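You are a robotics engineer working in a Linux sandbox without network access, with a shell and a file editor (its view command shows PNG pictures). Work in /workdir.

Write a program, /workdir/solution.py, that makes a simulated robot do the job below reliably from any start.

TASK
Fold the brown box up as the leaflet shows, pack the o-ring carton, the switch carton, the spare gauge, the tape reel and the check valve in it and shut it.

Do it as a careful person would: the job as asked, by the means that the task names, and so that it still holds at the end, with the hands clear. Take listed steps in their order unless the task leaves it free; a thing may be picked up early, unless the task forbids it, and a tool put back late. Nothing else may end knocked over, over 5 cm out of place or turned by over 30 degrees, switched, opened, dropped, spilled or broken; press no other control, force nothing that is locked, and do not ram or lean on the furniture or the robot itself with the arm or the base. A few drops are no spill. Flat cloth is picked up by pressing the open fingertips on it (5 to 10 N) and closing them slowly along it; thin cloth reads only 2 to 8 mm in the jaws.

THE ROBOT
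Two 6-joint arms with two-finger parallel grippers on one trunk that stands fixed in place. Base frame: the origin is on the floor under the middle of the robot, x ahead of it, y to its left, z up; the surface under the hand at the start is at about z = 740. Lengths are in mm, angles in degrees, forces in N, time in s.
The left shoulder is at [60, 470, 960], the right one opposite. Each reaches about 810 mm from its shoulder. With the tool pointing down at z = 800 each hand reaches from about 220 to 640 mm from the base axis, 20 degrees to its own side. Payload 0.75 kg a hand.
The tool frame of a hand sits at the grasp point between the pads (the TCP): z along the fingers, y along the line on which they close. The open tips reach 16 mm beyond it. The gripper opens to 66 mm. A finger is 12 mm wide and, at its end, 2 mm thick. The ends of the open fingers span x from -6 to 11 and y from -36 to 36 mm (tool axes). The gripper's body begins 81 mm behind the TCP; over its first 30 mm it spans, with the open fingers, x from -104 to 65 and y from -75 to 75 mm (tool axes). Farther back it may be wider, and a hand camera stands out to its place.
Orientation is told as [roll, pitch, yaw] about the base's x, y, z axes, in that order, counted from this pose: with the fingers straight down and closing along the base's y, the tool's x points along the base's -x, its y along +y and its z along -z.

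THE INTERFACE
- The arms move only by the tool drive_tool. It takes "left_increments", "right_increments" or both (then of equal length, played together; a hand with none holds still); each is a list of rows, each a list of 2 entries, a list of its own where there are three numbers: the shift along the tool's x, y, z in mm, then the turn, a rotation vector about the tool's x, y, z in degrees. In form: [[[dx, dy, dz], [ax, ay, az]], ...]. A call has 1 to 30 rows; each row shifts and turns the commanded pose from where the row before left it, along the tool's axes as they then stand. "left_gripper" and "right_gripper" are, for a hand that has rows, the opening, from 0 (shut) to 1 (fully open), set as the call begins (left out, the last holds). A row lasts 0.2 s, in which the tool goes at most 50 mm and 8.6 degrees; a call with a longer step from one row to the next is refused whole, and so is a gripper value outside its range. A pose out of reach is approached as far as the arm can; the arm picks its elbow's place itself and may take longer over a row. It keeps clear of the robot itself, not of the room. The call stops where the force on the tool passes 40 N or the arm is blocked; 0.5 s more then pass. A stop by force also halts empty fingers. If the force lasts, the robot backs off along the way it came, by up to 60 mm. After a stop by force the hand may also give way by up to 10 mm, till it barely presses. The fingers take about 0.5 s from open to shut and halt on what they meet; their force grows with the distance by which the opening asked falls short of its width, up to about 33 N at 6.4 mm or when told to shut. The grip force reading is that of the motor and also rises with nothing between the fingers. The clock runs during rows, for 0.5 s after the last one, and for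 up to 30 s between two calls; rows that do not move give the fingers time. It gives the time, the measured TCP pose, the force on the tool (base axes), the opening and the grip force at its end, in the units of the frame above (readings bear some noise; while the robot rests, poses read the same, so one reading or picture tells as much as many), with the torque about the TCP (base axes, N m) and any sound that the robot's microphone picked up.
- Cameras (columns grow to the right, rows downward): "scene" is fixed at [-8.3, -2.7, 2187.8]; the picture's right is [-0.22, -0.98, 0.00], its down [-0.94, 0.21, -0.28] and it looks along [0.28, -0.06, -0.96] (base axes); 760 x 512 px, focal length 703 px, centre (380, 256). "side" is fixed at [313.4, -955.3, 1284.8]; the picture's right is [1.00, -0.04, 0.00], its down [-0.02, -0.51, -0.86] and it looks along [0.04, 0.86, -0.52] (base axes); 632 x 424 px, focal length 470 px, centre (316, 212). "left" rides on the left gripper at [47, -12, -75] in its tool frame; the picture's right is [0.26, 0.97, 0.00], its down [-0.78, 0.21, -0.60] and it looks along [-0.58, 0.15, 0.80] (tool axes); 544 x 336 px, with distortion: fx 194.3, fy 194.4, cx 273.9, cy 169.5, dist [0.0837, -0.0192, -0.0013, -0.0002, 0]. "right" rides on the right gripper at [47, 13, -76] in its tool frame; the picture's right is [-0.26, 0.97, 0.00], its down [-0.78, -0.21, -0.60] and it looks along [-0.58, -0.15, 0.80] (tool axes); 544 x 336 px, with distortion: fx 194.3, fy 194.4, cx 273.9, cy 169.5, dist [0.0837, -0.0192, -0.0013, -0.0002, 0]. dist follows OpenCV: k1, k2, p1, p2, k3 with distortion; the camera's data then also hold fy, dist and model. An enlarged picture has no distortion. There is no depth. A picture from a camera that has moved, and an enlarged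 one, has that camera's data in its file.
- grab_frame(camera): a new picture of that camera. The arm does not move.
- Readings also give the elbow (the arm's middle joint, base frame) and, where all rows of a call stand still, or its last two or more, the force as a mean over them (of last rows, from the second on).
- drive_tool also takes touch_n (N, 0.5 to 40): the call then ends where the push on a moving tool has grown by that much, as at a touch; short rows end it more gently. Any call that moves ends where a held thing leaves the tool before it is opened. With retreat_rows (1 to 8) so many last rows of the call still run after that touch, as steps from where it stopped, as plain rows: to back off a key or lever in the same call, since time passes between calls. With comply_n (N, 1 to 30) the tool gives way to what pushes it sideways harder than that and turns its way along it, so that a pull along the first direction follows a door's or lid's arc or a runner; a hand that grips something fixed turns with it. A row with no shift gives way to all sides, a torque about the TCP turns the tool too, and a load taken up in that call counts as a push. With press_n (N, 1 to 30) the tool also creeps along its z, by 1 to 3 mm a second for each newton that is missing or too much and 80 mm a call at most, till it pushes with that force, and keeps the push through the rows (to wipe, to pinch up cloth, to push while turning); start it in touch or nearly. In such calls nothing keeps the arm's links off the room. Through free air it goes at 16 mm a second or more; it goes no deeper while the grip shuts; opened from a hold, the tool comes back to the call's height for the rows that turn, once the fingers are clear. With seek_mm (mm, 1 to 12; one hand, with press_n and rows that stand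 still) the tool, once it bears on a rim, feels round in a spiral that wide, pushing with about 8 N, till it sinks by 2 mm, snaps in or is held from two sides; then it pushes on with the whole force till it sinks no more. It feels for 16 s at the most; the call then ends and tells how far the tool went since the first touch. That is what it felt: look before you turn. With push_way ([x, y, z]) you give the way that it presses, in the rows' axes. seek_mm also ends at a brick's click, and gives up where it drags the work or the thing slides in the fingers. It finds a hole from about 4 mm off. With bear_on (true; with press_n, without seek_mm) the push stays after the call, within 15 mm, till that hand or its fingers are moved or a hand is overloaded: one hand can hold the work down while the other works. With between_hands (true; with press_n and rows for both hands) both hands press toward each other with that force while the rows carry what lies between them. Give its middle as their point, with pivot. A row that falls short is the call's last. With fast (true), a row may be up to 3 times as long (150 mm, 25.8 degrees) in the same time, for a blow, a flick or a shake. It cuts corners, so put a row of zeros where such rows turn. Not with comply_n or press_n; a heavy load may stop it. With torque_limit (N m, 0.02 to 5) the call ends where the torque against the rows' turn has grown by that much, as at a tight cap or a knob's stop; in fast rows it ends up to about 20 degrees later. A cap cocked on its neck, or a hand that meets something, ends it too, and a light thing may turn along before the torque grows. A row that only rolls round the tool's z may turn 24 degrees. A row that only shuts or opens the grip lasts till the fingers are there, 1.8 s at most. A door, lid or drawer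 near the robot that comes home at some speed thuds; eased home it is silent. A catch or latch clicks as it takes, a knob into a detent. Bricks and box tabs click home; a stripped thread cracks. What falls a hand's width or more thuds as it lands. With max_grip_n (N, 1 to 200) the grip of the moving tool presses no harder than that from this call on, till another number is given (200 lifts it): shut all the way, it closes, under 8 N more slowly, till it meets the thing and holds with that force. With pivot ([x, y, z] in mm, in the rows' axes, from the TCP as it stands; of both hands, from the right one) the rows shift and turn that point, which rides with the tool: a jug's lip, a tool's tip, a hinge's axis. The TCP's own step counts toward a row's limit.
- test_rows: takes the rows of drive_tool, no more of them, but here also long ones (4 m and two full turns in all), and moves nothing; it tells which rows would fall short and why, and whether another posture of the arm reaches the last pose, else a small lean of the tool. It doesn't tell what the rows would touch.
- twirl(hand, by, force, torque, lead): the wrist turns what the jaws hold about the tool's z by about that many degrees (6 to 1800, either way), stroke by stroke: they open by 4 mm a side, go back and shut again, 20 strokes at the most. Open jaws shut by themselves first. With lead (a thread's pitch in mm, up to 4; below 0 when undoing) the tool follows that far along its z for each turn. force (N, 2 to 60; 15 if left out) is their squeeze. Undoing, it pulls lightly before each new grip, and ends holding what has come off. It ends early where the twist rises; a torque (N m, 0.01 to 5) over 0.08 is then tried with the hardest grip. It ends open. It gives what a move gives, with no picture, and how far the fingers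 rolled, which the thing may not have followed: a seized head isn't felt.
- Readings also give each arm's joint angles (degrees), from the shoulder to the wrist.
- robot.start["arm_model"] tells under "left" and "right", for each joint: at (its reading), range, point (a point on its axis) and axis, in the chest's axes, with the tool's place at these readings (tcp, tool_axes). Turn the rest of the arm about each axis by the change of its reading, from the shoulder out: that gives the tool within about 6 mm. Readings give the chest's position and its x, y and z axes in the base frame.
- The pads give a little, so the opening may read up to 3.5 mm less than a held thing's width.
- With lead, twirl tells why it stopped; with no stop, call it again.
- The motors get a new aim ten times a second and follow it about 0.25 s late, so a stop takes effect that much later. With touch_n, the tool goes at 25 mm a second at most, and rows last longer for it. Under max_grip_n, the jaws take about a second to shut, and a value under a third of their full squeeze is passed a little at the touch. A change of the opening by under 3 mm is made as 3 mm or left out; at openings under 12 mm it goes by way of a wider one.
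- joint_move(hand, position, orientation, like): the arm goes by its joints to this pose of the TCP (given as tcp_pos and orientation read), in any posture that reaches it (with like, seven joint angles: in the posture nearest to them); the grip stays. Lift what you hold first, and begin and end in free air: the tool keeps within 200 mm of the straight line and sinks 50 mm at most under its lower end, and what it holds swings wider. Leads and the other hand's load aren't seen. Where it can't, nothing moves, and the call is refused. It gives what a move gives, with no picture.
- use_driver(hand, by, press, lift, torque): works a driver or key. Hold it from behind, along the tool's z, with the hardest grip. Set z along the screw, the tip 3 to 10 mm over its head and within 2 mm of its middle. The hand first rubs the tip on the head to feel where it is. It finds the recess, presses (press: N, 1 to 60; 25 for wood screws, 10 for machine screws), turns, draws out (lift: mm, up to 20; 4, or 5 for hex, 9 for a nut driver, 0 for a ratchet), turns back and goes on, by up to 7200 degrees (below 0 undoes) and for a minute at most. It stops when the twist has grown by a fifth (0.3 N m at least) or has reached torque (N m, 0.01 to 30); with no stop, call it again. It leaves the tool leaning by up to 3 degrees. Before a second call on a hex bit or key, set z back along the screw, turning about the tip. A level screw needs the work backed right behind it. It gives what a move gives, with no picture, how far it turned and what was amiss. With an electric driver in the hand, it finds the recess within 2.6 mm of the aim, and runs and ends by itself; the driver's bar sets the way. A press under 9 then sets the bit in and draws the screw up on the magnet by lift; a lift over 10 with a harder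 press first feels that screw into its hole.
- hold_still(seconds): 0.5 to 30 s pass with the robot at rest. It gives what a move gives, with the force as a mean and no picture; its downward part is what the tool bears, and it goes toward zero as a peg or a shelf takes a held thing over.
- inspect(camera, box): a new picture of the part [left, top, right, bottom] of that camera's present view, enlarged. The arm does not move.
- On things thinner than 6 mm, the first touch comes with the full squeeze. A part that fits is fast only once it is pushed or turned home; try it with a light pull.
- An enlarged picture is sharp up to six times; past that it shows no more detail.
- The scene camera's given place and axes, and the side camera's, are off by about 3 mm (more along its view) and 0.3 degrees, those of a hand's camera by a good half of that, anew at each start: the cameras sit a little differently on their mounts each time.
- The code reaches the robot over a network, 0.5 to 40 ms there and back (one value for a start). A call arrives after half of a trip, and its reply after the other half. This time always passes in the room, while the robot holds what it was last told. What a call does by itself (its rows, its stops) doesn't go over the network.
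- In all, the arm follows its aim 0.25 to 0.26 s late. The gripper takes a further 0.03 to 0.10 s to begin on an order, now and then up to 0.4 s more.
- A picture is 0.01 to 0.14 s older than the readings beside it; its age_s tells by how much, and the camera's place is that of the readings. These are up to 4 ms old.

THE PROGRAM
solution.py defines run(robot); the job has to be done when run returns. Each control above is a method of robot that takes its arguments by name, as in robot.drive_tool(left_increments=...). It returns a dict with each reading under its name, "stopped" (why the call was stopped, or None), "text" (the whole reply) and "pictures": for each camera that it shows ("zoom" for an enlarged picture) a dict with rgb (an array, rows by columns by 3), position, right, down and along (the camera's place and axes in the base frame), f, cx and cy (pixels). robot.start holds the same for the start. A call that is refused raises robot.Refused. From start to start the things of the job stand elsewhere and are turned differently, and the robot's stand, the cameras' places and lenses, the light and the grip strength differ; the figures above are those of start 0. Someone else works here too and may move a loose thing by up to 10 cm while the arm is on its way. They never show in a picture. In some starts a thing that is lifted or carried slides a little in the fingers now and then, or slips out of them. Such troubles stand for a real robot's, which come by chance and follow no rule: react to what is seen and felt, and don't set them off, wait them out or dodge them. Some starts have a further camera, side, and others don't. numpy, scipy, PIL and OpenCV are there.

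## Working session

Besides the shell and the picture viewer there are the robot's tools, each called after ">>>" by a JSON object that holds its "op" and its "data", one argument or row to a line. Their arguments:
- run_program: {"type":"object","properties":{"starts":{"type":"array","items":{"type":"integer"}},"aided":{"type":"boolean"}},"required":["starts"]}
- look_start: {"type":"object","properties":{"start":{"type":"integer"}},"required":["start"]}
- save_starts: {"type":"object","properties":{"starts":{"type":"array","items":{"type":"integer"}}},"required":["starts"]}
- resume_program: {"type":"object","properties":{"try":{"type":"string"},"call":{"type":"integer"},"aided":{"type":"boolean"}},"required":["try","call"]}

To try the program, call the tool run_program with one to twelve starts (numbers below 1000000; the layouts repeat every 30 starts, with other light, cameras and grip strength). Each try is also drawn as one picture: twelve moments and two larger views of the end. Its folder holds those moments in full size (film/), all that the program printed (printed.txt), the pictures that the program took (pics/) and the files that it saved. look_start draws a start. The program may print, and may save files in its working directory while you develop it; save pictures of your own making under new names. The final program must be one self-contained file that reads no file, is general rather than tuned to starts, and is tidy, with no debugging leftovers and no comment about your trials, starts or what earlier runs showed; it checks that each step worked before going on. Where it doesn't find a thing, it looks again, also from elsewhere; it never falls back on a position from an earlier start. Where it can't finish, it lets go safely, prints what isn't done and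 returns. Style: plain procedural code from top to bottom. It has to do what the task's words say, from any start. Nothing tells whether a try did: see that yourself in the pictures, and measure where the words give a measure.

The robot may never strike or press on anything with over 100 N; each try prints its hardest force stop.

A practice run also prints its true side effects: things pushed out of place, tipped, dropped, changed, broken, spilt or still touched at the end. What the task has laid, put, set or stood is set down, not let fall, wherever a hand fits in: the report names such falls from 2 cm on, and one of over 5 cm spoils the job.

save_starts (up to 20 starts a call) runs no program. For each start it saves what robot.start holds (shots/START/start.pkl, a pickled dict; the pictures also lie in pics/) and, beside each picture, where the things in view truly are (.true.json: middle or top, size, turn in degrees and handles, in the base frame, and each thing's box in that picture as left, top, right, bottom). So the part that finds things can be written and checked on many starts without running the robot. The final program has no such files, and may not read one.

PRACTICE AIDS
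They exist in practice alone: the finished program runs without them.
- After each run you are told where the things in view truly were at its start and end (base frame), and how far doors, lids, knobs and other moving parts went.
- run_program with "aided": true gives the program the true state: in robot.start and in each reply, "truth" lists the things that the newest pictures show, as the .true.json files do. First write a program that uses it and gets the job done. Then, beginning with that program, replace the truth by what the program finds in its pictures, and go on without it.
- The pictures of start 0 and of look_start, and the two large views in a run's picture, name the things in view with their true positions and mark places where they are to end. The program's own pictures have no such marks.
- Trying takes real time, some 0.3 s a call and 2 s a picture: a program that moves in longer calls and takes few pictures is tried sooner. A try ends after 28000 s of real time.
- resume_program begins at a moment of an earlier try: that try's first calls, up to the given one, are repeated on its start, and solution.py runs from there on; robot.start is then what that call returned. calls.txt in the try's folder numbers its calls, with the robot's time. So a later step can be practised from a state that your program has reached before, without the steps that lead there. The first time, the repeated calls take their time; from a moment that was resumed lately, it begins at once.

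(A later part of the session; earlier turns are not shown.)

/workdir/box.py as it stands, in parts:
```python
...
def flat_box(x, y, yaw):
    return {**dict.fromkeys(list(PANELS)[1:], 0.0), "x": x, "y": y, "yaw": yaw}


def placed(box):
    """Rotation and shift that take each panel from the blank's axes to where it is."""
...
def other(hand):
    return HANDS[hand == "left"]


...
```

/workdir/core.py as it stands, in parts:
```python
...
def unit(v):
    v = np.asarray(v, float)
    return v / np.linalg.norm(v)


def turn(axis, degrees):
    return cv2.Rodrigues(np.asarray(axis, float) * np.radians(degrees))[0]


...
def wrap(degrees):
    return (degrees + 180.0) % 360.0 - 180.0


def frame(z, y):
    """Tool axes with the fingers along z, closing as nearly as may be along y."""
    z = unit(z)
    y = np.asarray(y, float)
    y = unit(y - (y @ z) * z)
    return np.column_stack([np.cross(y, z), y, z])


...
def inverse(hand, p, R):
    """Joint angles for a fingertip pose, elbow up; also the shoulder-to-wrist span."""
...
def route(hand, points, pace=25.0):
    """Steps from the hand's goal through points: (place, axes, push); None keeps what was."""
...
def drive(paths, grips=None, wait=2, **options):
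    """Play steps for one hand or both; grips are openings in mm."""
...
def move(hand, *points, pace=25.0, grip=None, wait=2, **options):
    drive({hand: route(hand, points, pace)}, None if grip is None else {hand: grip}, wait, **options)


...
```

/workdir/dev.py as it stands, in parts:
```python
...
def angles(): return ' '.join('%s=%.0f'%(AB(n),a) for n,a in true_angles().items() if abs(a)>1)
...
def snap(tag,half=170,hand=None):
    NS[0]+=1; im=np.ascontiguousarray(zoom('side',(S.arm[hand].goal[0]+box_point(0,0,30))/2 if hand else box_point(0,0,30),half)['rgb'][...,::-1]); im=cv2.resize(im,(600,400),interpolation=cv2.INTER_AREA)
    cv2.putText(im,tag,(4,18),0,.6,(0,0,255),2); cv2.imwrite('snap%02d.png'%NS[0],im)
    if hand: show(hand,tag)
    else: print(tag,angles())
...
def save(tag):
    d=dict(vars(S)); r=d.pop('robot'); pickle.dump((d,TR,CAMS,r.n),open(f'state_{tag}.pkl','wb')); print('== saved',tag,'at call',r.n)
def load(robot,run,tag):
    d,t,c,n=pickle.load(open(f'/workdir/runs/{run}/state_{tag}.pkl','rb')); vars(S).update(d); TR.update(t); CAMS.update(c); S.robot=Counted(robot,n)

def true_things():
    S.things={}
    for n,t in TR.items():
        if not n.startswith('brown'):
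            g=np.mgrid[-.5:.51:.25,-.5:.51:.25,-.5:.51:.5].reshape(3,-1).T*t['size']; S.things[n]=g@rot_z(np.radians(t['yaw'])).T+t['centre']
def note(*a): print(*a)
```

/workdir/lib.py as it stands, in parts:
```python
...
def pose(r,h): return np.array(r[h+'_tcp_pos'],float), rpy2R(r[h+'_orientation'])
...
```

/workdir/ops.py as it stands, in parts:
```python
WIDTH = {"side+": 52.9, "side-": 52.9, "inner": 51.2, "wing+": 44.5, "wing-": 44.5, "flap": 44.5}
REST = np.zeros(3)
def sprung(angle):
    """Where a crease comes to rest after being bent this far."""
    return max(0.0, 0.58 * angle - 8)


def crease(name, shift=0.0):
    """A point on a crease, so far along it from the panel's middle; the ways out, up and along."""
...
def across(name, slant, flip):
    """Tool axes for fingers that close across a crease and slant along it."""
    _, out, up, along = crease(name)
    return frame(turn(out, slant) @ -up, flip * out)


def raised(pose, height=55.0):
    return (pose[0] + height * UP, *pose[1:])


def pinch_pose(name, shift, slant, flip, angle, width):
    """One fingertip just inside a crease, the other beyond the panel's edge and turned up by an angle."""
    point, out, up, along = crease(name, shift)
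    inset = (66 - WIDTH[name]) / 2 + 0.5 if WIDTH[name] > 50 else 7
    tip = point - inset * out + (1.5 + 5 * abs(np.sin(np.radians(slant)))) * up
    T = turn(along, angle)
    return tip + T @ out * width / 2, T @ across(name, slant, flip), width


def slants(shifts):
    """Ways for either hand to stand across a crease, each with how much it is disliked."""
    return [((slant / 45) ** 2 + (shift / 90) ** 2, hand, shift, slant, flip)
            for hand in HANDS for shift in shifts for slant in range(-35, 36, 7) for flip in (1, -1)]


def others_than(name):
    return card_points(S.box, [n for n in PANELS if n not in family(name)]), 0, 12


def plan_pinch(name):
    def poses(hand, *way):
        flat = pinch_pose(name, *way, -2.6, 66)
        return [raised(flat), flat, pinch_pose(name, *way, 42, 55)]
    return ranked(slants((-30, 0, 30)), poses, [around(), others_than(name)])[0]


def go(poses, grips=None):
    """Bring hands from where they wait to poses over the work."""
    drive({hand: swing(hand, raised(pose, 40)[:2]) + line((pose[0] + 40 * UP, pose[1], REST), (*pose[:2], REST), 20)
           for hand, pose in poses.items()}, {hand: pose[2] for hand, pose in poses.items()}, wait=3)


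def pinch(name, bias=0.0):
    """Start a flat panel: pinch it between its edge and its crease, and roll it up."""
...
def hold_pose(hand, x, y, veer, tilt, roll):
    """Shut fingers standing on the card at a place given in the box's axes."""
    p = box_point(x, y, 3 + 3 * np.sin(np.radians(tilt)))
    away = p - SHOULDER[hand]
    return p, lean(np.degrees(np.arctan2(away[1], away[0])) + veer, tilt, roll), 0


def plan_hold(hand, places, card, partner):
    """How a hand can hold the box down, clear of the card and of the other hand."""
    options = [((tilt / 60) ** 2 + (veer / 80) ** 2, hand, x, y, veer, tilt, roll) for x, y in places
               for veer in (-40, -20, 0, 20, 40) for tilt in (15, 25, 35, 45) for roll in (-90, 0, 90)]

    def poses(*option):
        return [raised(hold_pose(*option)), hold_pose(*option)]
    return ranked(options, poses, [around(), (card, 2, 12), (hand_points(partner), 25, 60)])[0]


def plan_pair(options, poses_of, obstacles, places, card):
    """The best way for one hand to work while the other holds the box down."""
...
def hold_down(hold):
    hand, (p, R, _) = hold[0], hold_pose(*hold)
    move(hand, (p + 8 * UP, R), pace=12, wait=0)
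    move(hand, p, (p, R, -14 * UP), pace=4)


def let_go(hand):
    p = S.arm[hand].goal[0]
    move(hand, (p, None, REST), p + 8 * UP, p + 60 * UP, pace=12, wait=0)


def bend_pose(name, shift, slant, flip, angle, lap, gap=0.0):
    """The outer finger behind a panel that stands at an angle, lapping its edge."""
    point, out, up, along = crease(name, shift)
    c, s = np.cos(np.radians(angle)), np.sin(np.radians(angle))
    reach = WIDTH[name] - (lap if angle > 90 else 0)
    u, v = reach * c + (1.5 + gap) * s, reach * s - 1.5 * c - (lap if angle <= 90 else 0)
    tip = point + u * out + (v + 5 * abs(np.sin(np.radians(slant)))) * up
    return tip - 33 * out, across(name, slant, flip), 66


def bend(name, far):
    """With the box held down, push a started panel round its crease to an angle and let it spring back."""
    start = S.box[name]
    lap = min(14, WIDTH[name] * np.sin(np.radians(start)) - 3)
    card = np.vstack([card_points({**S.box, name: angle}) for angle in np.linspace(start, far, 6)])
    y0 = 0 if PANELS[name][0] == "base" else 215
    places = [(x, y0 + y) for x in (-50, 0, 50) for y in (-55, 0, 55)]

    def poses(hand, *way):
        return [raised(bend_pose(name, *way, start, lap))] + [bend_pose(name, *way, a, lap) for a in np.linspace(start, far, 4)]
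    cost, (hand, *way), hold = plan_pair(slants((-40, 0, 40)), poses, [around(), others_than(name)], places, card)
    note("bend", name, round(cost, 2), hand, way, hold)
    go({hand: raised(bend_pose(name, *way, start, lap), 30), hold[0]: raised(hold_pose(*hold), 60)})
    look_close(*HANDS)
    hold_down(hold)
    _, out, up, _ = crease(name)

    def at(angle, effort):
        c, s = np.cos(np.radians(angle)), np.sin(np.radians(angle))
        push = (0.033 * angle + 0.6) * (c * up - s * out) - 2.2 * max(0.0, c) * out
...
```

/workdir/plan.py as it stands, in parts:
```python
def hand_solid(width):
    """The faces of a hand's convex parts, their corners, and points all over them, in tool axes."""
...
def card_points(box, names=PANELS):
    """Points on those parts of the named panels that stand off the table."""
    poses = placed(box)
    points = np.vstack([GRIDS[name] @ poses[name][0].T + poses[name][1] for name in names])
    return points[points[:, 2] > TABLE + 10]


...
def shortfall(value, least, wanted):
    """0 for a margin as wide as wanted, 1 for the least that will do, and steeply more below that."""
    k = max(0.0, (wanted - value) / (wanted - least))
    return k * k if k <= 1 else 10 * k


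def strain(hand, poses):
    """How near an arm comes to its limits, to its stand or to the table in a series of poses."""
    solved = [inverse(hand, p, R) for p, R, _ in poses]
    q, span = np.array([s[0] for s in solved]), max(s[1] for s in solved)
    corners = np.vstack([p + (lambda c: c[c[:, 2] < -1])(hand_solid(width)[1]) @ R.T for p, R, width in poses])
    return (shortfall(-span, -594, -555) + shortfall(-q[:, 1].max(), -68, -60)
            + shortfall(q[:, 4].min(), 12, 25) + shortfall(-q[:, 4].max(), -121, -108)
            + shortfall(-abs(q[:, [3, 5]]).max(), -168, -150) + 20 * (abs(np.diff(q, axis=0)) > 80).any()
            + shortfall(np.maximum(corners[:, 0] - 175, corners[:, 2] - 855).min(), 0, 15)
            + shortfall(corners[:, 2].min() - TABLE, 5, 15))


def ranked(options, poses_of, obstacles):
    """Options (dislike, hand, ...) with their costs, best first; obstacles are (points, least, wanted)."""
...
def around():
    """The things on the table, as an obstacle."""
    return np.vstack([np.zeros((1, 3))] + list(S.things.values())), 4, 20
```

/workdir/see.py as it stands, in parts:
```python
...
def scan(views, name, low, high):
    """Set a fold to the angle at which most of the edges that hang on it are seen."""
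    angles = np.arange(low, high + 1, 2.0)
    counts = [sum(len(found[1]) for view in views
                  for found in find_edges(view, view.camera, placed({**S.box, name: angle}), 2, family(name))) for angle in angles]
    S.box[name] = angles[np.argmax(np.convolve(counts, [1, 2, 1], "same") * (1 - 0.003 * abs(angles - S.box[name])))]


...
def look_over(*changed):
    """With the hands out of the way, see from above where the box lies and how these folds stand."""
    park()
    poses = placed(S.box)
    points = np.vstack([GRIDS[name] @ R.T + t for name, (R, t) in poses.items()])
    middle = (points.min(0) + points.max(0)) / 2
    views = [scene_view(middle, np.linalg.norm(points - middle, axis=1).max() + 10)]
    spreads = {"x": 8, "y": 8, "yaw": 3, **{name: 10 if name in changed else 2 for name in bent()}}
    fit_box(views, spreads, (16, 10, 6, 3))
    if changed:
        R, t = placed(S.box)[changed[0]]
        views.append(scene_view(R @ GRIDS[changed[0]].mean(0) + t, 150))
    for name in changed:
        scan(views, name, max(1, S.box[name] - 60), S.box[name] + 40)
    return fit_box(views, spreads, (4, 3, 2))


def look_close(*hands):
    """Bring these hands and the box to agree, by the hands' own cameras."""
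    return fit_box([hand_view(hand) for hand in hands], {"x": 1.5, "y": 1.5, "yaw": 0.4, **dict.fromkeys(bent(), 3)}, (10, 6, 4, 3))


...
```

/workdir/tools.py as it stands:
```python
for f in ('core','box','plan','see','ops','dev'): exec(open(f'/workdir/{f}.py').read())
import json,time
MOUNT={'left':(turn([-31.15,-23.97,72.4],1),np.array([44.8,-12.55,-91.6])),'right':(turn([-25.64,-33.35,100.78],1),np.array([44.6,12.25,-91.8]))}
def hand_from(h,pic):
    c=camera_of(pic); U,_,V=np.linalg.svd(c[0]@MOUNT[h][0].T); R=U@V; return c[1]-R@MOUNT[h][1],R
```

View /workdir/v/a.png

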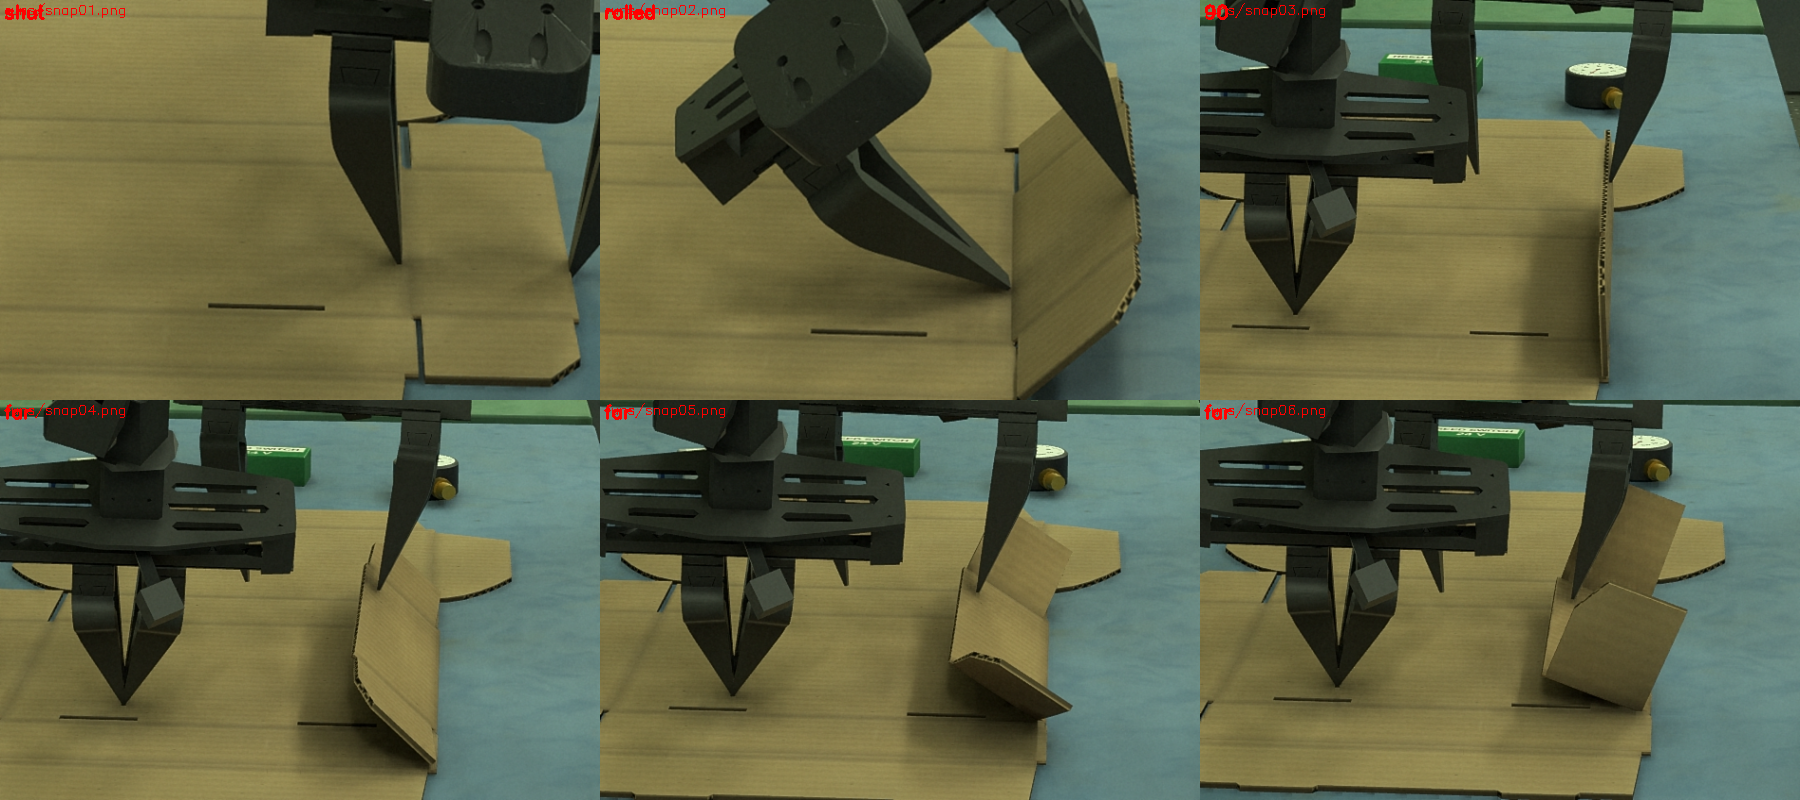

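View /workdir/v/b.png

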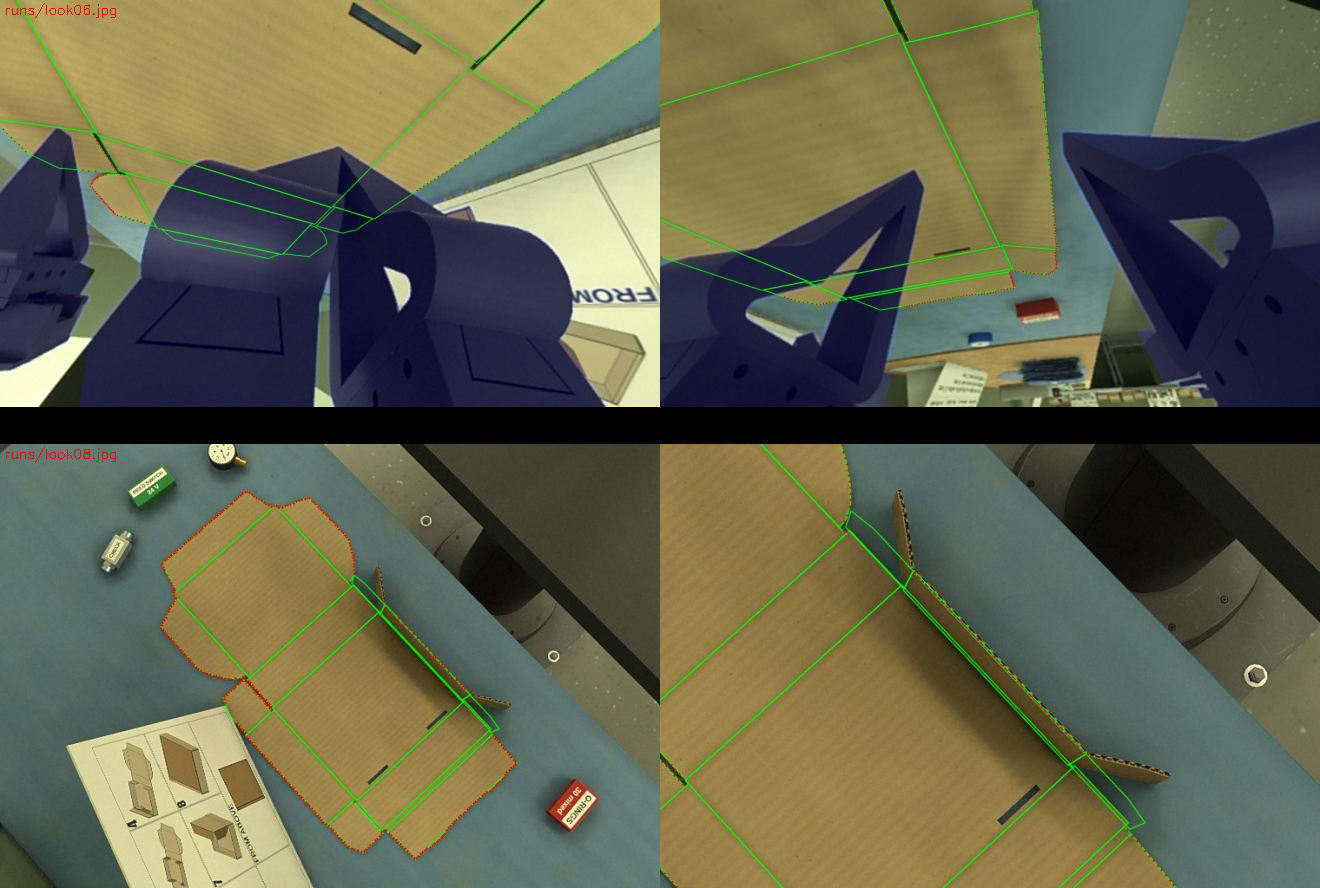

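```bash
cd /workdir
python3 - <<'EOF'
s=open('ops.py').read()
a=s.index("def bend(name, far):"); b=s.index("    note(\"bend\"")
s=s[:a]+'''def plan_bend(name, far):
    start = S.box[name]
    lap = min(14, WIDTH[name] * np.sin(np.radians(start)) - 3)
    card = np.vstack([card_points({**S.box, name: angle}) for angle in np.linspace(start, far, 6)])
    y0 = 0 if PANELS[name][0] == "base" else 215
    places = [(x, y0 + y) for x in (-60, 0, 60) for y in (-60, 60)]

    def poses(hand, *way):
        return [raised(bend_pose(name, *way, start, lap))] + [bend_pose(name, *way, a, lap) for a in np.linspace(start, far, 4)]
    return plan_pair(slants((-40, 0, 40)), poses, [around(), others_than(name)], places, card)


def bend(name, far):
    """With the box held down, push a started panel round its crease to an angle and let it spring back."""
    cost, (hand, *way), hold = plan_bend(name, far)
    start, lap = S.box[name], 10
'''+s[b:]
open('ops.py','w').write(s)
EOF
cat > t6.py <<'EOF'
exec(open('/workdir/tools.py').read())
import sys
S.things={}
for x in (370,400,425):
  for y in (0,60,120):
    for yaw in (165,180,195):
        S.box=flat_box(x,y,yaw); t=time.time(); out=[]
        for n in ('side+','side-','inner','wing+','wing-','flap'):
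            c,w=plan_pinch(n); o='%s %s%.1f'%(n,w[0][0],c)
            if n!='inner':
                S.box[n]=16; c,w,h=plan_bend(n,145 if n[0]=='s' else 120); o+='/%s%.1f'%(w[0][0],c); S.box[n]=77 if n[0]=='s' else 60
                if n[0]=='s': S.box['front ear'+n[-1]]=S.box['back ear'+n[-1]]=0 if n=='side+' else 85
                if n=='side-': S.box['front ear+']=S.box['back ear+']=85
            out.append(o)
        print(x,y,yaw,' | '.join(out),'%.0fs'%(time.time()-t),flush=True)
EOF
python3 t6.py
```

```text
370 0 165 side+ l0.6/l1.1 | side- r0.2/r1.3 | inner l0.1 | wing+ r32.9/l22.4 | wing- r0.0/r12.1 | flap r0.0/r1.6 8s
370 0 180 side+ r17.6/r2.4 | side- r21.2/r0.7 | inner l0.0 | wing+ r14.6/r16.3 | wing- r0.1/r3.1 | flap r0.0/r3.5 10s
370 0 195 side+ r0.5/r1.1 | side- l0.2/l1.3 | inner l0.0 | wing+ r0.0/r16.6 | wing- r0.9/r12.9 | flap r0.0/r11.6 8s
370 60 165 side+ l0.6/l1.1 | side- r2.0/r0.8 | inner l0.0 | wing+ r32.9/l21.4 | wing- r0.0/r12.4 | flap r0.0/r1.3 9s
370 60 180 side+ l17.6/r2.2 | side- l0.4/r1.0 | inner l0.0 | wing+ r14.6/l1.1 | wing- r0.0/r1.7 | flap r0.0/r2.4 10s
370 60 195 side+ r0.6/r1.1 | side- l0.1/l1.3 | inner l0.0 | wing+ r0.0/r14.5 | wing- r20.9/r1.1 | flap r0.0/r1.9 10s
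370 120 165 side+ l0.6/l0.9 | side- l1.3/r1.1 | inner l0.0 | wing+ l31.6/l21.4 | wing- r0.0/r12.1 | flap r0.0/r1.4 10s
370 120 180 side+ l17.6/r2.1 | side- l0.1/l10.8 | inner l0.0 | wing+ r14.6/l1.0 | wing- r0.1/r1.3 | flap r0.0/r1.5 10s
370 120 195 side+ l1.2/r1.0 | side- l0.0/l2.0 | inner l0.0 | wing+ r0.0/l1.4 | wing- r43.1/r1.1 | flap r0.0/r1.1 10s
400 0 165 side+ l0.2/l1.1 | side- r0.5/r0.9 | inner l0.1 | wing+ r21.9/l17.8 | wing- r0.0/r0.9 | flap r0.0/r1.0 9s
400 0 180 side+ r0.1/r1.4 | side- r32.3/r0.8 | inner l0.0 | wing+ r0.0/r16.8 | wing- r0.0/r13.7 | flap r0.0/r12.2 9s
400 0 195 side+ r0.2/r1.2 | side- l0.7/l0.9 | inner l0.0 | wing+ r0.0/r17.7 | wing- r21.5/r3.2 | flap r0.0/r12.8 8s
400 60 165 side+ l0.0/l1.4 | side- r11.5/r0.8 | inner l0.0 | wing+ r22.0/l1.7 | wing- r0.0/r1.1 | flap r0.0/r1.1 10s
400 60 180 side+ l0.0/r1.2 | side- l21.1/l0.8 | inner l0.0 | wing+ r0.0/l1.2 | wing- r0.1/r1.6 | flap r0.0/r1.9 9s
400 60 195 side+ l0.0/r1.1 | side- l0.2/l1.2 | inner l0.0 | wing+ r0.0/r16.6 | wing- r42.6/r1.4 | flap r0.0/r2.0 9s
400 120 165 side+ l0.0/l1.4 | side- l20.8/l0.8 | inner l0.0 | wing+ l20.9/l1.4 | wing- r0.0/r2.3 | flap r0.0/r1.2 9s
400 120 180 side+ l0.0/r1.0 | side- l0.5/l1.2 | inner l0.0 | wing+ r0.0/l1.0 | wing- r1.0/r1.0 | flap r0.0/r1.4 9s
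400 120 195 side+ l0.0/r0.9 | side- l0.0/l2.0 | inner l0.0 | wing+ r0.1/l1.4 | wing- r49.2/r28.0 | flap r0.0/r1.2 10s
425 0 165 side+ r0.1/l1.2 | side- r20.5/r0.8 | inner l0.2 | wing+ r0.7/r16.3 | wing- r0.0/r1.0 | flap r0.0/r0.9 8s
425 0 180 side+ l0.2/l1.2 | side- r45.4/r1.3 | inner l0.2 | wing+ r0.0/r28.9 | wing- r0.2/r13.3 | flap r0.0/r13.5 9s
425 0 195 side+ l0.2/r1.1 | side- l20.6/l0.9 | inner l0.2 | wing+ r0.0/r32.8 | wing- r42.1/r18.6 | flap r0.0/r21.4 6s
425 60 165 side+ l0.0/r1.3 | side- r21.7/r1.0 | inner l0.2 | wing+ r0.7/l1.1 | wing- r0.0/r1.2 | flap r0.0/r1.2 9s
425 60 180 side+ l0.0/r1.1 | side- l21.3/l0.8 | inner l0.0 | wing+ r0.0/r16.0 | wing- r0.4/r1.1 | flap r0.0/r1.8 8s
425 60 195 side+ l0.0/r0.8 | side- l0.9/l0.9 | inner l0.0 | wing+ r0.0/r17.1 | wing- r48.1/r29.3 | flap r0.0/r2.7 7s
425 120 165 side+ l0.0/r1.2 | side- l31.9/l1.1 | inner l0.0 | wing+ l1.5/l1.0 | wing- r0.0/r1.7 | flap r0.0/r1.2 10s
425 120 180 side+ l0.0/r1.0 | side- l20.8/l1.1 | inner l0.0 | wing+ r0.0/l0.9 | wing- r20.8/r1.0 | flap r0.0/r1.4 9s
425 120 195 side+ l0.0/r1.0 | side- l0.1/l1.2 | inner l0.0 | wing+ r0.3/l1.3 | wing- r51.3/r44.7 | flap r0.1/r2.3 10s
```

```bash
cd /workdir; cat > t7.py <<'EOF'
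exec(open('/workdir/tools.py').read())
S.things={}
def terms(hand,poses):
    solved=[inverse(hand,p,R) for p,R,_ in poses]; q=np.array([s[0] for s in solved])
    corners = np.vstack([p + (lambda c: c[c[:, 2] < -1])(hand_solid(width)[1]) @ R.T for p, R, width in poses])
    return 'span %.0f sh %.0f pitch %.0f..%.0f roll %.0f %.0f plat %.0f'%(max(s[1] for s in solved),q[:,1].max(),q[:,4].min(),q[:,4].max(),abs(q[:,3]).max(),abs(q[:,5]).max(),np.maximum(corners[:, 0] - 175, corners[:, 2] - 855).min())
for n,x,y,yaw in (('side-',400,60,180),('side-',415,60,180),('side-',400,0,180),('side+',370,60,180),('wing+',400,60,165),('wing-',400,60,195),('wing-',425,120,180)):
    S.box=flat_box(x,y,yaw); c,(hand,*way)=plan_pinch(n); flat=pinch_pose(n,*way,-2.6,66)
    print(n,x,y,yaw,round(c,1),hand,way,terms(hand,[raised(flat),flat]),'|',terms(hand,[pinch_pose(n,*way,42,55)]))
for n in ('side-',):
  S.box=flat_box(415,60,180)
  for hand in HANDS:
   for sh in (-60,-30,0,30,60):
    for sl in (-40,-30,-20,20,30,40):
      way=(sh,sl,1); flat=pinch_pose(n,*way,-2.6,66)
      if inverse(hand,*flat[:2])[1]<600: print(hand,way,terms(hand,[flat]),'|',terms(hand,[pinch_pose(n,*way,38,55)]))
EOF
python3 t7.py
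```

```text
side- 400 60 180 21.1 left [-30, -14, -1] span 580 sh 62 pitch 66..72 roll 14 121 plat 281 | span 456 sh 43 pitch 18..18 roll 83 153 plat 168
side- 415 60 180 21.1 left [-30, -35, -1] span 555 sh 59 pitch 54..58 roll 41 100 plat 295 | span 440 sh 44 pitch 17..17 roll 150 35 plat 197
side- 400 0 180 32.3 right [30, 35, 1] span 570 sh 63 pitch 54..58 roll 38 108 plat 280 | span 464 sh 47 pitch 11..11 roll 166 46 plat 182
side+ 370 60 180 17.6 left [0, 0, -1] span 452 sh 37 pitch 46..53 roll 3 21 plat -11 | span 537 sh 56 pitch 88..88 roll 31 49 plat 79
wing+ 400 60 165 21.1 right [30, 35, 1] span 541 sh 57 pitch 93..99 roll 6 5 plat -14 | span 576 sh 67 pitch 114..114 roll 20 34 plat 66
wing- 400 60 195 42.6 right [30, 0, -1] span 626 sh 79 pitch 92..97 roll 1 74 plat 336 | span 468 sh 44 pitch 16..16 roll 70 4 plat 223
wing- 425 120 180 20.8 right [30, 35, 1] span 542 sh 57 pitch 54..58 roll 42 95 plat 301 | span 422 sh 42 pitch 21..21 roll 143 32 plat 203
left (-60, -40, 1) span 537 sh 57 pitch 53..53 roll 49 95 plat 295 | span 431 sh 43 pitch 23..23 roll 126 166 plat 213
left (-60, -30, 1) span 550 sh 57 pitch 55..55 roll 35 81 plat 295 | span 435 sh 42 pitch 10..10 roll 142 155 plat 203
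left (-60, -20, 1) span 566 sh 59 pitch 61..61 roll 21 69 plat 296 | span 447 sh 42 pitch 6..6 roll 88 28 plat 196
left (-30, -40, 1) span 550 sh 59 pitch 53..53 roll 48 90 plat 295 | span 447 sh 45 pitch 20..20 roll 127 168 plat 213
left (-30, -30, 1) span 564 sh 60 pitch 57..57 roll 33 76 plat 295 | span 452 sh 44 pitch 7..7 roll 143 155 plat 203
left (-30, -20, 1) span 581 sh 64 pitch 65..65 roll 20 65 plat 296 | span 466 sh 44 pitch 8..8 roll 65 7 plat 196
left (0, -40, 1) span 564 sh 62 pitch 53..53 roll 46 85 plat 295 | span 464 sh 47 pitch 17..17 roll 126 171 plat 213
left (0, -30, 1) span 579 sh 65 pitch 59..59 roll 31 71 plat 295 | span 471 sh 46 pitch 3..3 roll 142 159 plat 203
left (0, -20, 1) span 598 sh 71 pitch 71..71 roll 19 60 plat 296 | span 486 sh 47 pitch 12..12 roll 53 4 plat 196
left (30, -40, 1) span 579 sh 67 pitch 55..55 roll 44 79 plat 295 | span 482 sh 50 pitch 13..13 roll 123 177 plat 213
left (30, -30, 1) span 596 sh 71 pitch 64..64 roll 29 65 plat 295 | span 491 sh 49 pitch 1..1 roll 9 48 plat 203
left (60, -40, 1) span 595 sh 73 pitch 58..58 roll 40 72 plat 295 | span 502 sh 53 pitch 10..10 roll 115 172 plat 213
right (60, 40, 1) span 592 sh 71 pitch 57..57 roll 41 106 plat 295 | span 499 sh 52 pitch 11..11 roll 117 5 plat 213
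```

```bash
cd /workdir; python3 - <<'EOF'
s=open('ops.py').read()
a=s.index("def pinch_pose"); b=s.index("def slants")
s=s[:a]+'''def pinch_pose(name, shift, slant, flip, twist, angle, width):
    """One fingertip just inside a crease, the other beyond the panel's edge and turned up by an angle."""
    point, out, up, along = crease(name, shift)
    inset = (66 - WIDTH[name]) / 2 + 0.5 if WIDTH[name] > 50 else 7
    slant += twist * max(0.0, angle) / 42
    tip = point - inset * out + (1.5 + 5 * abs(np.sin(np.radians(slant)))) * up
    T = turn(along, angle)
    return tip + T @ out * width / 2, T @ across(name, slant, flip), width


'''+s[b:]
a=s.index("def plan_pinch"); b=s.index("def go(")
s=s[:a]+'''def plan_pinch(name):
    def poses(hand, *way):
        flat = pinch_pose(name, *way, -2.6, 66)
        return [raised(flat), flat] + [pinch_pose(name, *way, angle, 55) for angle in (21, 42)]
    options = [(dislike + (twist / 45) ** 2, hand, shift, slant, flip, twist) for dislike, hand, shift, slant, flip in slants((-30, 0, 30))
               for twist in (-28, -14, 0, 14, 28) if abs(slant + twist) <= 35]
    return ranked(options, poses, [around(), others_than(name)])[0]


'''+s[b:]
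open('ops.py','w').write(s)
s=open('plan.py').read()
s=s.replace("20 * (abs(np.diff(q, axis=0)) > 80).any()","shortfall(-abs(np.diff(q, axis=0)).max(), -70, -25)")
open('plan.py','w').write(s)
EOF
cat > t6.py <<'EOF'
exec(open('/workdir/tools.py').read())
S.things={}
for x in (390,415,440):
  for y in (-40,20,80,140):
    for yaw in (165,180,195):
        S.box=flat_box(x,y,yaw); t=time.time(); out=[]
        for n in ('side+','side-','wing+','wing-'):
            c,w=plan_pinch(n); o='%s %s%4.1f %-18s'%(n,w[0][0],c,w[1:])
            out.append(o)
        print(x,y,yaw,' '.join(out),'%.0fs'%(time.time()-t),flush=True)
EOF
python3 t6.py
```

```text
390 -40 165 side+ r 0.2 (30, 0, 1, -14)    side- r 0.3 (30, 7, -1, -14)   wing+ r24.0 (30, 21, 1, 0)     wing- r 0.2 (0, -14, -1, 0)    3s
390 -40 180 side+ r 0.3 (0, -7, 1, 0)      side- r 0.9 (30, 21, -1, -28)  wing+ r 0.0 (0, 0, 1, 0)       wing- r 0.3 (0, -14, -1, -14)  3s
390 -40 195 side+ r 0.0 (0, -7, 1, 0)      side- l 0.7 (-30, -28, 1, 14)  wing+ r 0.0 (0, 0, 1, 0)       wing- r 0.9 (30, 21, 1, 14)    3s
390 20 165 side+ l 0.1 (0, 14, -1, 0)     side- r 0.5 (30, 21, -1, -14)  wing+ r24.0 (30, 21, 1, 0)     wing- r 0.1 (0, -7, -1, 0)     3s
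390 20 180 side+ l 0.3 (0, 7, -1, 0)      side- l 1.3 (-30, -28, 1, 28)  wing+ r 0.0 (0, 0, 1, 0)       wing- r 0.2 (0, -7, -1, -14)   3s
390 20 195 side+ r 0.2 (0, -14, 1, -14)   side- l 0.4 (-30, -14, 1, 14)  wing+ r 0.0 (0, 0, 1, 0)       wing- r 1.8 (30, 21, 1, 14)    3s
390 80 165 side+ l 0.0 (0, 7, -1, 0)      side- r 1.1 (30, 35, -1, -14)  wing+ l23.6 (30, 35, -1, 0)    wing- r 0.0 (0, -7, -1, 0)     2s
390 80 180 side+ l 0.3 (0, 0, -1, 0)      side- l 0.7 (-30, -14, 1, 14)  wing+ r 0.0 (0, 0, 1, 0)       wing- r 0.3 (0, 7, -1, -14)    2s
390 80 195 side+ l 0.1 (-30, 0, -1, 0)    side- l 0.2 (-30, 0, 1, 0)     wing+ r 0.0 (0, 0, 1, 0)       wing- r28.7 (30, 35, 1, 0)     2s
390 140 165 side+ l 0.1 (0, 7, -1, 0)      side- l 1.0 (-30, -7, 1, 28)   wing+ l23.4 (30, 35, -1, 0)    wing- r 0.0 (0, 0, -1, 0)      3s
390 140 180 side+ l 0.3 (0, 0, -1, 0)      side- l 0.3 (-30, 0, 1, 14)    wing+ r 0.0 (0, 0, 1, 0)       wing- r 0.6 (30, 7, -1, -14)   3s
390 140 195 side+ l 0.1 (-30, 0, -1, 0)    side- l 0.1 (0, 0, 1, 0)       wing+ r 0.1 (0, 0, -1, -14)    wing- l28.2 (-30, -35, 1, 14)  3s
415 -40 165 side+ r 0.0 (0, -7, 1, 0)      side- r 0.4 (30, 14, -1, -14)  wing+ r 1.5 (30, 35, 1, 0)     wing- r 0.2 (0, -7, -1, -14)   3s
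415 -40 180 side+ r 0.0 (0, -7, -1, 0)     side- r 1.7 (30, 28, -1, -28)  wing+ r 0.0 (0, 0, 1, 0)       wing- r 0.3 (0, -14, -1, -14)  3s
415 -40 195 side+ r 0.1 (0, 0, 1, -14)     side- l 1.1 (-30, -28, 1, 14)  wing+ r 0.0 (0, 0, 1, 0)       wing- r 2.1 (30, 21, 1, 14)    3s
415 20 165 side+ l 0.1 (0, 7, -1, 14)     side- r 0.8 (30, 28, -1, -14)  wing+ r 1.6 (30, 35, 1, 0)     wing- r 0.1 (0, -7, -1, 0)     3s
415 20 180 side+ l 0.1 (0, 0, -1, 14)     side- l 2.4 (-30, -35, 1, 28)  wing+ r 0.0 (0, 0, 1, 0)       wing- r 0.3 (0, 0, -1, -14)    3s
415 20 195 side+ l 0.1 (0, 0, -1, 14)     side- l 0.5 (-30, -21, 1, 14)  wing+ r 0.0 (0, 0, 1, 0)       wing- r32.5 (30, 28, 1, 0)     3s
415 80 165 side+ l 0.0 (0, 0, 1, 0)       side- r 1.9 (30, 35, -1, -14)  wing+ r 1.8 (30, 35, 1, -14)   wing- r 0.0 (0, -7, -1, 0)     3s
415 80 180 side+ l 0.0 (0, 0, -1, 0)      side- l 1.1 (-30, -21, 1, 28)  wing+ r 0.0 (0, 0, 1, 0)       wing- r 0.6 (30, 7, -1, -14)   3s
415 80 195 side+ l 0.0 (0, 0, -1, 0)      side- l 0.3 (-30, -7, 1, 14)   wing+ r 0.1 (0, -7, 1, 0)      wing- r45.2 (30, 21, 1, 14)    3s
415 140 165 side+ l 0.0 (0, 0, -1, 0)      side- l 1.6 (-30, -35, -1, 0)  wing+ l 1.1 (30, 28, -1, 0)    wing- r 0.1 (0, 0, -1, 0)      3s
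415 140 180 side+ l 0.0 (0, 0, 1, 0)       side- l 0.6 (-30, -7, 1, 14)   wing+ r 0.0 (0, 0, 1, 0)       wing- r 1.0 (30, 21, -1, -28)  3s
415 140 195 side+ l 0.0 (0, 0, -1, 0)      side- l 0.2 (0, -7, 1, 14)     wing+ r 0.2 (0, -14, -1, -14)  wing- l44.8 (-30, -35, 1, 14)  3s
440 -40 165 side+ r 0.1 (0, 0, 1, -14)     side- r 0.7 (30, 21, -1, -14)  wing+ r 0.1 (30, 7, 1, 0)      wing- r 0.2 (0, -7, -1, -14)   3s
440 -40 180 side+ r 0.1 (0, 0, 1, -14)     side- r 3.5 (30, 35, -1, -28)  wing+ r 0.0 (0, 0, 1, 0)       wing- r 0.4 (0, -7, -1, -14)   3s
440 -40 195 side+ r 0.1 (0, -7, -1, -14)   side- l 2.0 (-30, -35, 1, 14)  wing+ r 0.0 (0, 0, 1, 0)       wing- r40.2 (30, 14, 1, 14)    3s
440 20 165 side+ l 0.2 (0, 14, 1, 14)     side- r 1.4 (30, 35, -1, -28)  wing+ r 0.1 (30, 7, 1, 0)      wing- r 0.1 (0, -7, -1, 0)     3s
440 20 180 side+ l 0.1 (0, 7, -1, 14)     side- l28.8 (-30, -35, 1, 28)  wing+ r 0.0 (0, 0, 1, 0)       wing- r 0.6 (30, 0, -1, -14)   3s
440 20 195 side+ l 0.1 (0, 0, -1, 14)     side- l 1.0 (-30, -28, 1, 14)  wing+ r 0.0 (0, 0, 1, 0)       wing- r45.1 (30, 21, 1, 14)    3s
440 80 165 side+ l 0.1 (0, 7, 1, 0)       side- r28.7 (30, 35, -1, -14)  wing+ r 0.1 (30, 7, 1, 0)      wing- r 0.1 (0, 0, -1, 0)      3s
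440 80 180 side+ l 0.0 (0, 7, -1, 0)      side- l 2.1 (-30, -28, 1, 28)  wing+ r 0.0 (0, 0, 1, 0)       wing- r 1.0 (30, 14, -1, -28)  3s
440 80 195 side+ l 0.0 (0, 7, -1, 0)      side- l 0.5 (-30, -14, 1, 14)  wing+ r 0.1 (0, -7, 1, -14)    wing- r50.8 (30, 21, 1, 14)    3s
440 140 165 side+ l 0.0 (0, 0, -1, 0)      side- l15.8 (-30, -35, -1, 0)  wing+ r 0.2 (30, 0, 1, 0)      wing- r 0.2 (30, 0, -1, 0)     3s
440 140 180 side+ l 0.0 (0, 0, -1, 0)      side- l 1.1 (-30, -14, 1, 28)  wing+ r 0.0 (0, -7, 1, 0)      wing- r 1.8 (30, 28, -1, -28)  3s
440 140 195 side+ l 0.0 (0, 0, -1, 0)      side- l 0.3 (-30, -7, 1, 14)   wing+ r 0.4 (0, -21, -1, -14)  wing- l49.9 (-30, -35, 1, 14)  3s
```

```bash
cd /workdir; python3 - <<'EOF'
s=open('ops.py').read()
a=s.index("def bend_pose")
s=s[:a]+'''def between(goal, k):
    """The box, part of the way from how it is to a goal."""
    return {**S.box, **{name: S.box[name] + k * (value - S.box[name]) for name, value in goal.items()}}


def drag(x, y, yaw):
    """Slide the box over the table under the fingertips of both hands."""
    goal = {"x": x, "y": y, "yaw": S.box["yaw"] + wrap(yaw - S.box["yaw"])}
    front = HANDS[int(np.cos(np.radians(S.box["yaw"])) > 0)]

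    def spot(k, place):
        R, t = placed(between(goal, k))["base"]
        return R @ [*place, 0] + t

    def poses(hand, *hold):
        p, R, _ = hold_pose(hand, *hold)
        return [(p + spot(k, hold[:2]) - spot(0, hold[:2]) + z * UP, R, 0) for k, z in ((0, 55), (0, 0), (0.5, 0), (1, 0))]
    holds = {}
    for hand, places in ((front, [(0, -30)]), (other(front), [(0, 190)])):
        holds[hand] = ranked(stands(hand, places), poses, [around(), (card_points(S.box), 2, 12)])[0][1]
    note("drag", goal, holds)
    go({hand: raised(hold_pose(*hold), 40) for hand, hold in holds.items()})
    paths = {}
    for hand, hold in holds.items():
        p, R, _ = hold_pose(*hold)
        way = [p + spot(k, hold[1:3]) - spot(0, hold[1:3]) for k in np.linspace(0, 1, 21)]
        paths[hand] = [(p, R, -6 * UP)] + [(b, R, 2.2 * unit(b - a) - 6 * UP) for a, b in zip(way, way[1:])]
    drive({hand: route(hand, [path[0][0] + 6 * UP], 12) for hand, path in paths.items()}, wait=0)
    drive({hand: route(hand, [path[0][0], path[0]], 4) for hand, path in paths.items()}, wait=1)
    drive({hand: route(hand, path[1:], 30) for hand, path in paths.items()})
    drive({hand: route(hand, [(path[-1][0], None, REST), path[-1][0] + 8 * UP, path[-1][0] + 60 * UP], 12) for hand, path in paths.items()}, wait=0)
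    S.box.update(goal)


def bend_pose(name, box, shift, slant, flip, lap):
    """The outer finger behind a panel of the box as it would stand, lapping the panel's edge."""
    _, point, way, _ = PANELS[name]
    R, t = placed(box)[name]
    way, middle = np.array([*way, 0.0]), GRIDS[name].mean(0)
    along, out = np.cross(way, UP), placed(box)["base"][0] @ way
    edge = R @ (np.array([*point, -1.5]) + along * (middle @ along + shift) + WIDTH[name] * way) + t
    tip = edge - lap * (UP if R @ way @ out > 0 else R @ way) + 5 * abs(np.sin(np.radians(slant))) * UP
    tip[2] = max(tip[2], TABLE + 2 + 5 * abs(np.sin(np.radians(slant))))
    return tip - 33 * out, frame(turn(out, slant) @ -UP, flip * out), 66


def lap_for(name):
    """How far a fingertip can reach down past a started panel's edge."""
    return min(14, bend_pose(name, S.box, 0, 0, 1, 0)[0][2] - TABLE - 3)


def plan_bend(name, goal):
    root, lap = next(iter(goal)), lap_for(name)
    states = [between(goal, k) for k in np.linspace(0, 1, 5)]
    card = np.vstack([card_points(box) for box in states])
    y0 = 0 if PANELS[root][0] == "base" else 215
    places = [(x, y0 + y) for x in (-60, 0, 60) for y in (-60, 60)]

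    def poses(hand, *way):
        path = [bend_pose(name, box, *way, lap) for box in states]
        return [raised(path[0])] + path
    return plan_pair(slants((-40, 0, 40)), poses, [around(), others_than(root)], places, card)


def bend(name, goal):
    """With the box held down, push a started panel by its edge till the creases stand at the goal's angles."""
    cost, (hand, *way), hold = plan_bend(name, goal)
    note("bend", name, round(cost, 2), hand, way, hold)
    go({hand: raised(bend_pose(name, S.box, *way, 0), 20), hold[0]: raised(hold_pose(*hold), 60)})
    look_close(hand)
    hold_down(hold)
    root, lap = next(iter(goal)), lap_for(name)
    hinge, out, _, along = crease(root)

    def at(k, effort):
        box = between(goal, k)
        p, R, _ = bend_pose(name, box, *way, lap)
        arm = p + 33 * out - hinge
        arm -= (arm @ along) * along
        push = (1.3 * box[root] + 25) * np.cross(along, arm) / (arm @ arm) - 2.2 * max(0.0, unit(arm) @ out) * out
        return p, R, effort * push
    p, R, _ = at(0, 0)
    move(hand, (p + 7 * out + 25 * UP, R), p + 7 * out, pace=8)
    move(hand, at(0, 0), *[at(k, 1) for k in np.linspace(0, 0.5, 16)], pace=4)
    snap("half", 150, hand)
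    move(hand, *[at(k, 1) for k in np.linspace(0.5, 1, 16)], pace=4)
    snap("far", 150, hand)
    move(hand, *[at(k, max(0.0, 2.5 * k - 1.5)) for k in np.linspace(1, 0.35, 10)], pace=8, wait=0)
    move(hand, S.arm[hand].goal[0] + 5 * out, S.arm[hand].goal[0] + 5 * out + 50 * UP, pace=12, wait=0)
    let_go(hold[0])
    S.box.update({crease: sprung(angle) for crease, angle in goal.items()})


def ear_pose(name, slant, flip, angle, width):
    """Fingers astride a side's end, the inner one behind its ear as that stands at an angle; also the way it pushes."""
    R, t = placed({**S.box, name: angle})[name]
    side = placed(S.box)[PANELS[name][0]][0]
    sx, sy = np.sign(GRIDS[name].mean(0)[:2])
    inward, tool = side[:, 2], frame(turn(side[:, 2], slant) @ side[:, 0] * -sx, flip * side[:, 2])
    finger = np.array([(x, flip * y, z) for xs, ys, z in (((-6, 6), (0, 2), 0), ((-12, 14), (0, 11), -22)) for x in xs for y in ys]) @ tool.T
    tip = R @ [sx * 131, sy * (83.25 + 38), -1.5] + t - (finger @ R[:, 2]).max() * R[:, 2]
    return tip - inward * width / 2, tool, width, R[:, 2]


def squeeze_pose(name, slant, flip, far):
    """Fingers that hold an ear bent back against its side."""
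    R, t = placed(S.box)[PANELS[name][0]]
    sx, sy = np.sign(GRIDS[name].mean(0)[:2])
    width = 3 + 38 * np.tan(np.radians(180 - far))
    return R @ [sx * 131, sy * (83.25 - 28), width / 2 - 1.5] + t, ear_pose(name, slant, flip, 90, width)[1], width


def fold_ear(name, far):
    """With the box held down, sweep an ear in and squeeze it against its side so that it stays."""
    start = S.box[name] - 12

    def poses(hand, *way):
        path = [ear_pose(name, *way, angle, 54)[:3] for angle in (start, 45, 90)] + [squeeze_pose(name, *way, far)]
        return [raised(path[0])] + path
    options = [((slant / 45) ** 2, hand, slant, flip) for hand in HANDS for slant in range(-35, 36, 7) for flip in (1, -1)]
    card = np.vstack([card_points({**S.box, name: angle}) for angle in (0, 60, 120)])
    cost, (hand, *way), hold = plan_pair(options, poses, [around(), others_than(PANELS[name][0])],
                                         [(x, y) for x in (-55, 0, 55) for y in (-45, 0, 45)], card)
    note("ear", name, round(cost, 2), hand, way, hold)
    go({hand: raised(ear_pose(name, *way, start, 54)[:3], 40), hold[0]: raised(hold_pose(*hold), 70)})
    look_close(hand)
    hold_down(hold)
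    path = [ear_pose(name, *way, angle, 54) + (angle,) for angle in np.linspace(S.box[name] - 12, 118, 20)]
    move(hand, (path[0][0] + 30 * UP, path[0][1]), path[0][0], pace=10)
    move(hand, *[(p, R, max(0.0, 0.013 * angle) * push) for p, R, _, push, angle in path], pace=6)
    snap("swept", 150, hand)
    p, R, width = squeeze_pose(name, *way, far)
    move(hand, (p, R, REST), pace=7, grip=width, wait=4, max_grip_n=12)
    snap("squeezed", 150, hand)
    move(hand, path[-1][:2], grip=54, pace=8, wait=0)
    move(hand, *[pose[:2] for pose in path[-1:11:-1]], path[12][0] + 50 * UP, pace=10, wait=0)
    let_go(hold[0])
    S.box[name] = sprung(far)
'''
a=s.index("def plan_hold"); b=s.index("    def poses(*option)")
s=s[:a]+'''def stands(hand, places):
    """Ways for a hand to stand on these places, each with how much it is disliked."""
    return [((tilt / 60) ** 2 + (veer / 80) ** 2, hand, x, y, veer, tilt, roll) for x, y in places
            for veer in (-40, -20, 0, 20, 40) for tilt in (15, 25, 35, 45) for roll in (-90, 0, 90)]


def plan_hold(hand, places, card, partner):
    """How a hand can hold the box down, clear of the card and of the other hand."""
'''+s[b:].replace("ranked(options, poses, [around(), (card, 2, 12), (hand_p","ranked(stands(hand, places), poses, [around(), (card, 2, 12), (hand_p")
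open('ops.py','w').write(s)
s=open('see.py').read()
s=s.replace("scan(views, name, max(1, S.box[name] - 60), S.box[name] + 40)","scan(views, name, max(-40 if \"ear\" in name else 1, S.box[name] - 60), S.box[name] + 40)")
open('see.py','w').write(s)
EOF
cat > solution.py <<'EOF'
for f in ('core','box','plan','see','ops','dev'): exec(open(f'/workdir/{f}.py').read())
def run(robot):
    load(robot,'025_start11','cal'); true_things()
    drag(400,68,183); look_over()
    for s in '+-':
        pinch('side'+s); look_over('side'+s)
        bend('side'+s,{'side'+s:143}); look_over('side'+s,'front ear'+s,'back ear'+s)
    save('sides')
    fold_ear('front ear+',150); look_over('front ear+','side+')
EOF
```

```text
(no output)
```

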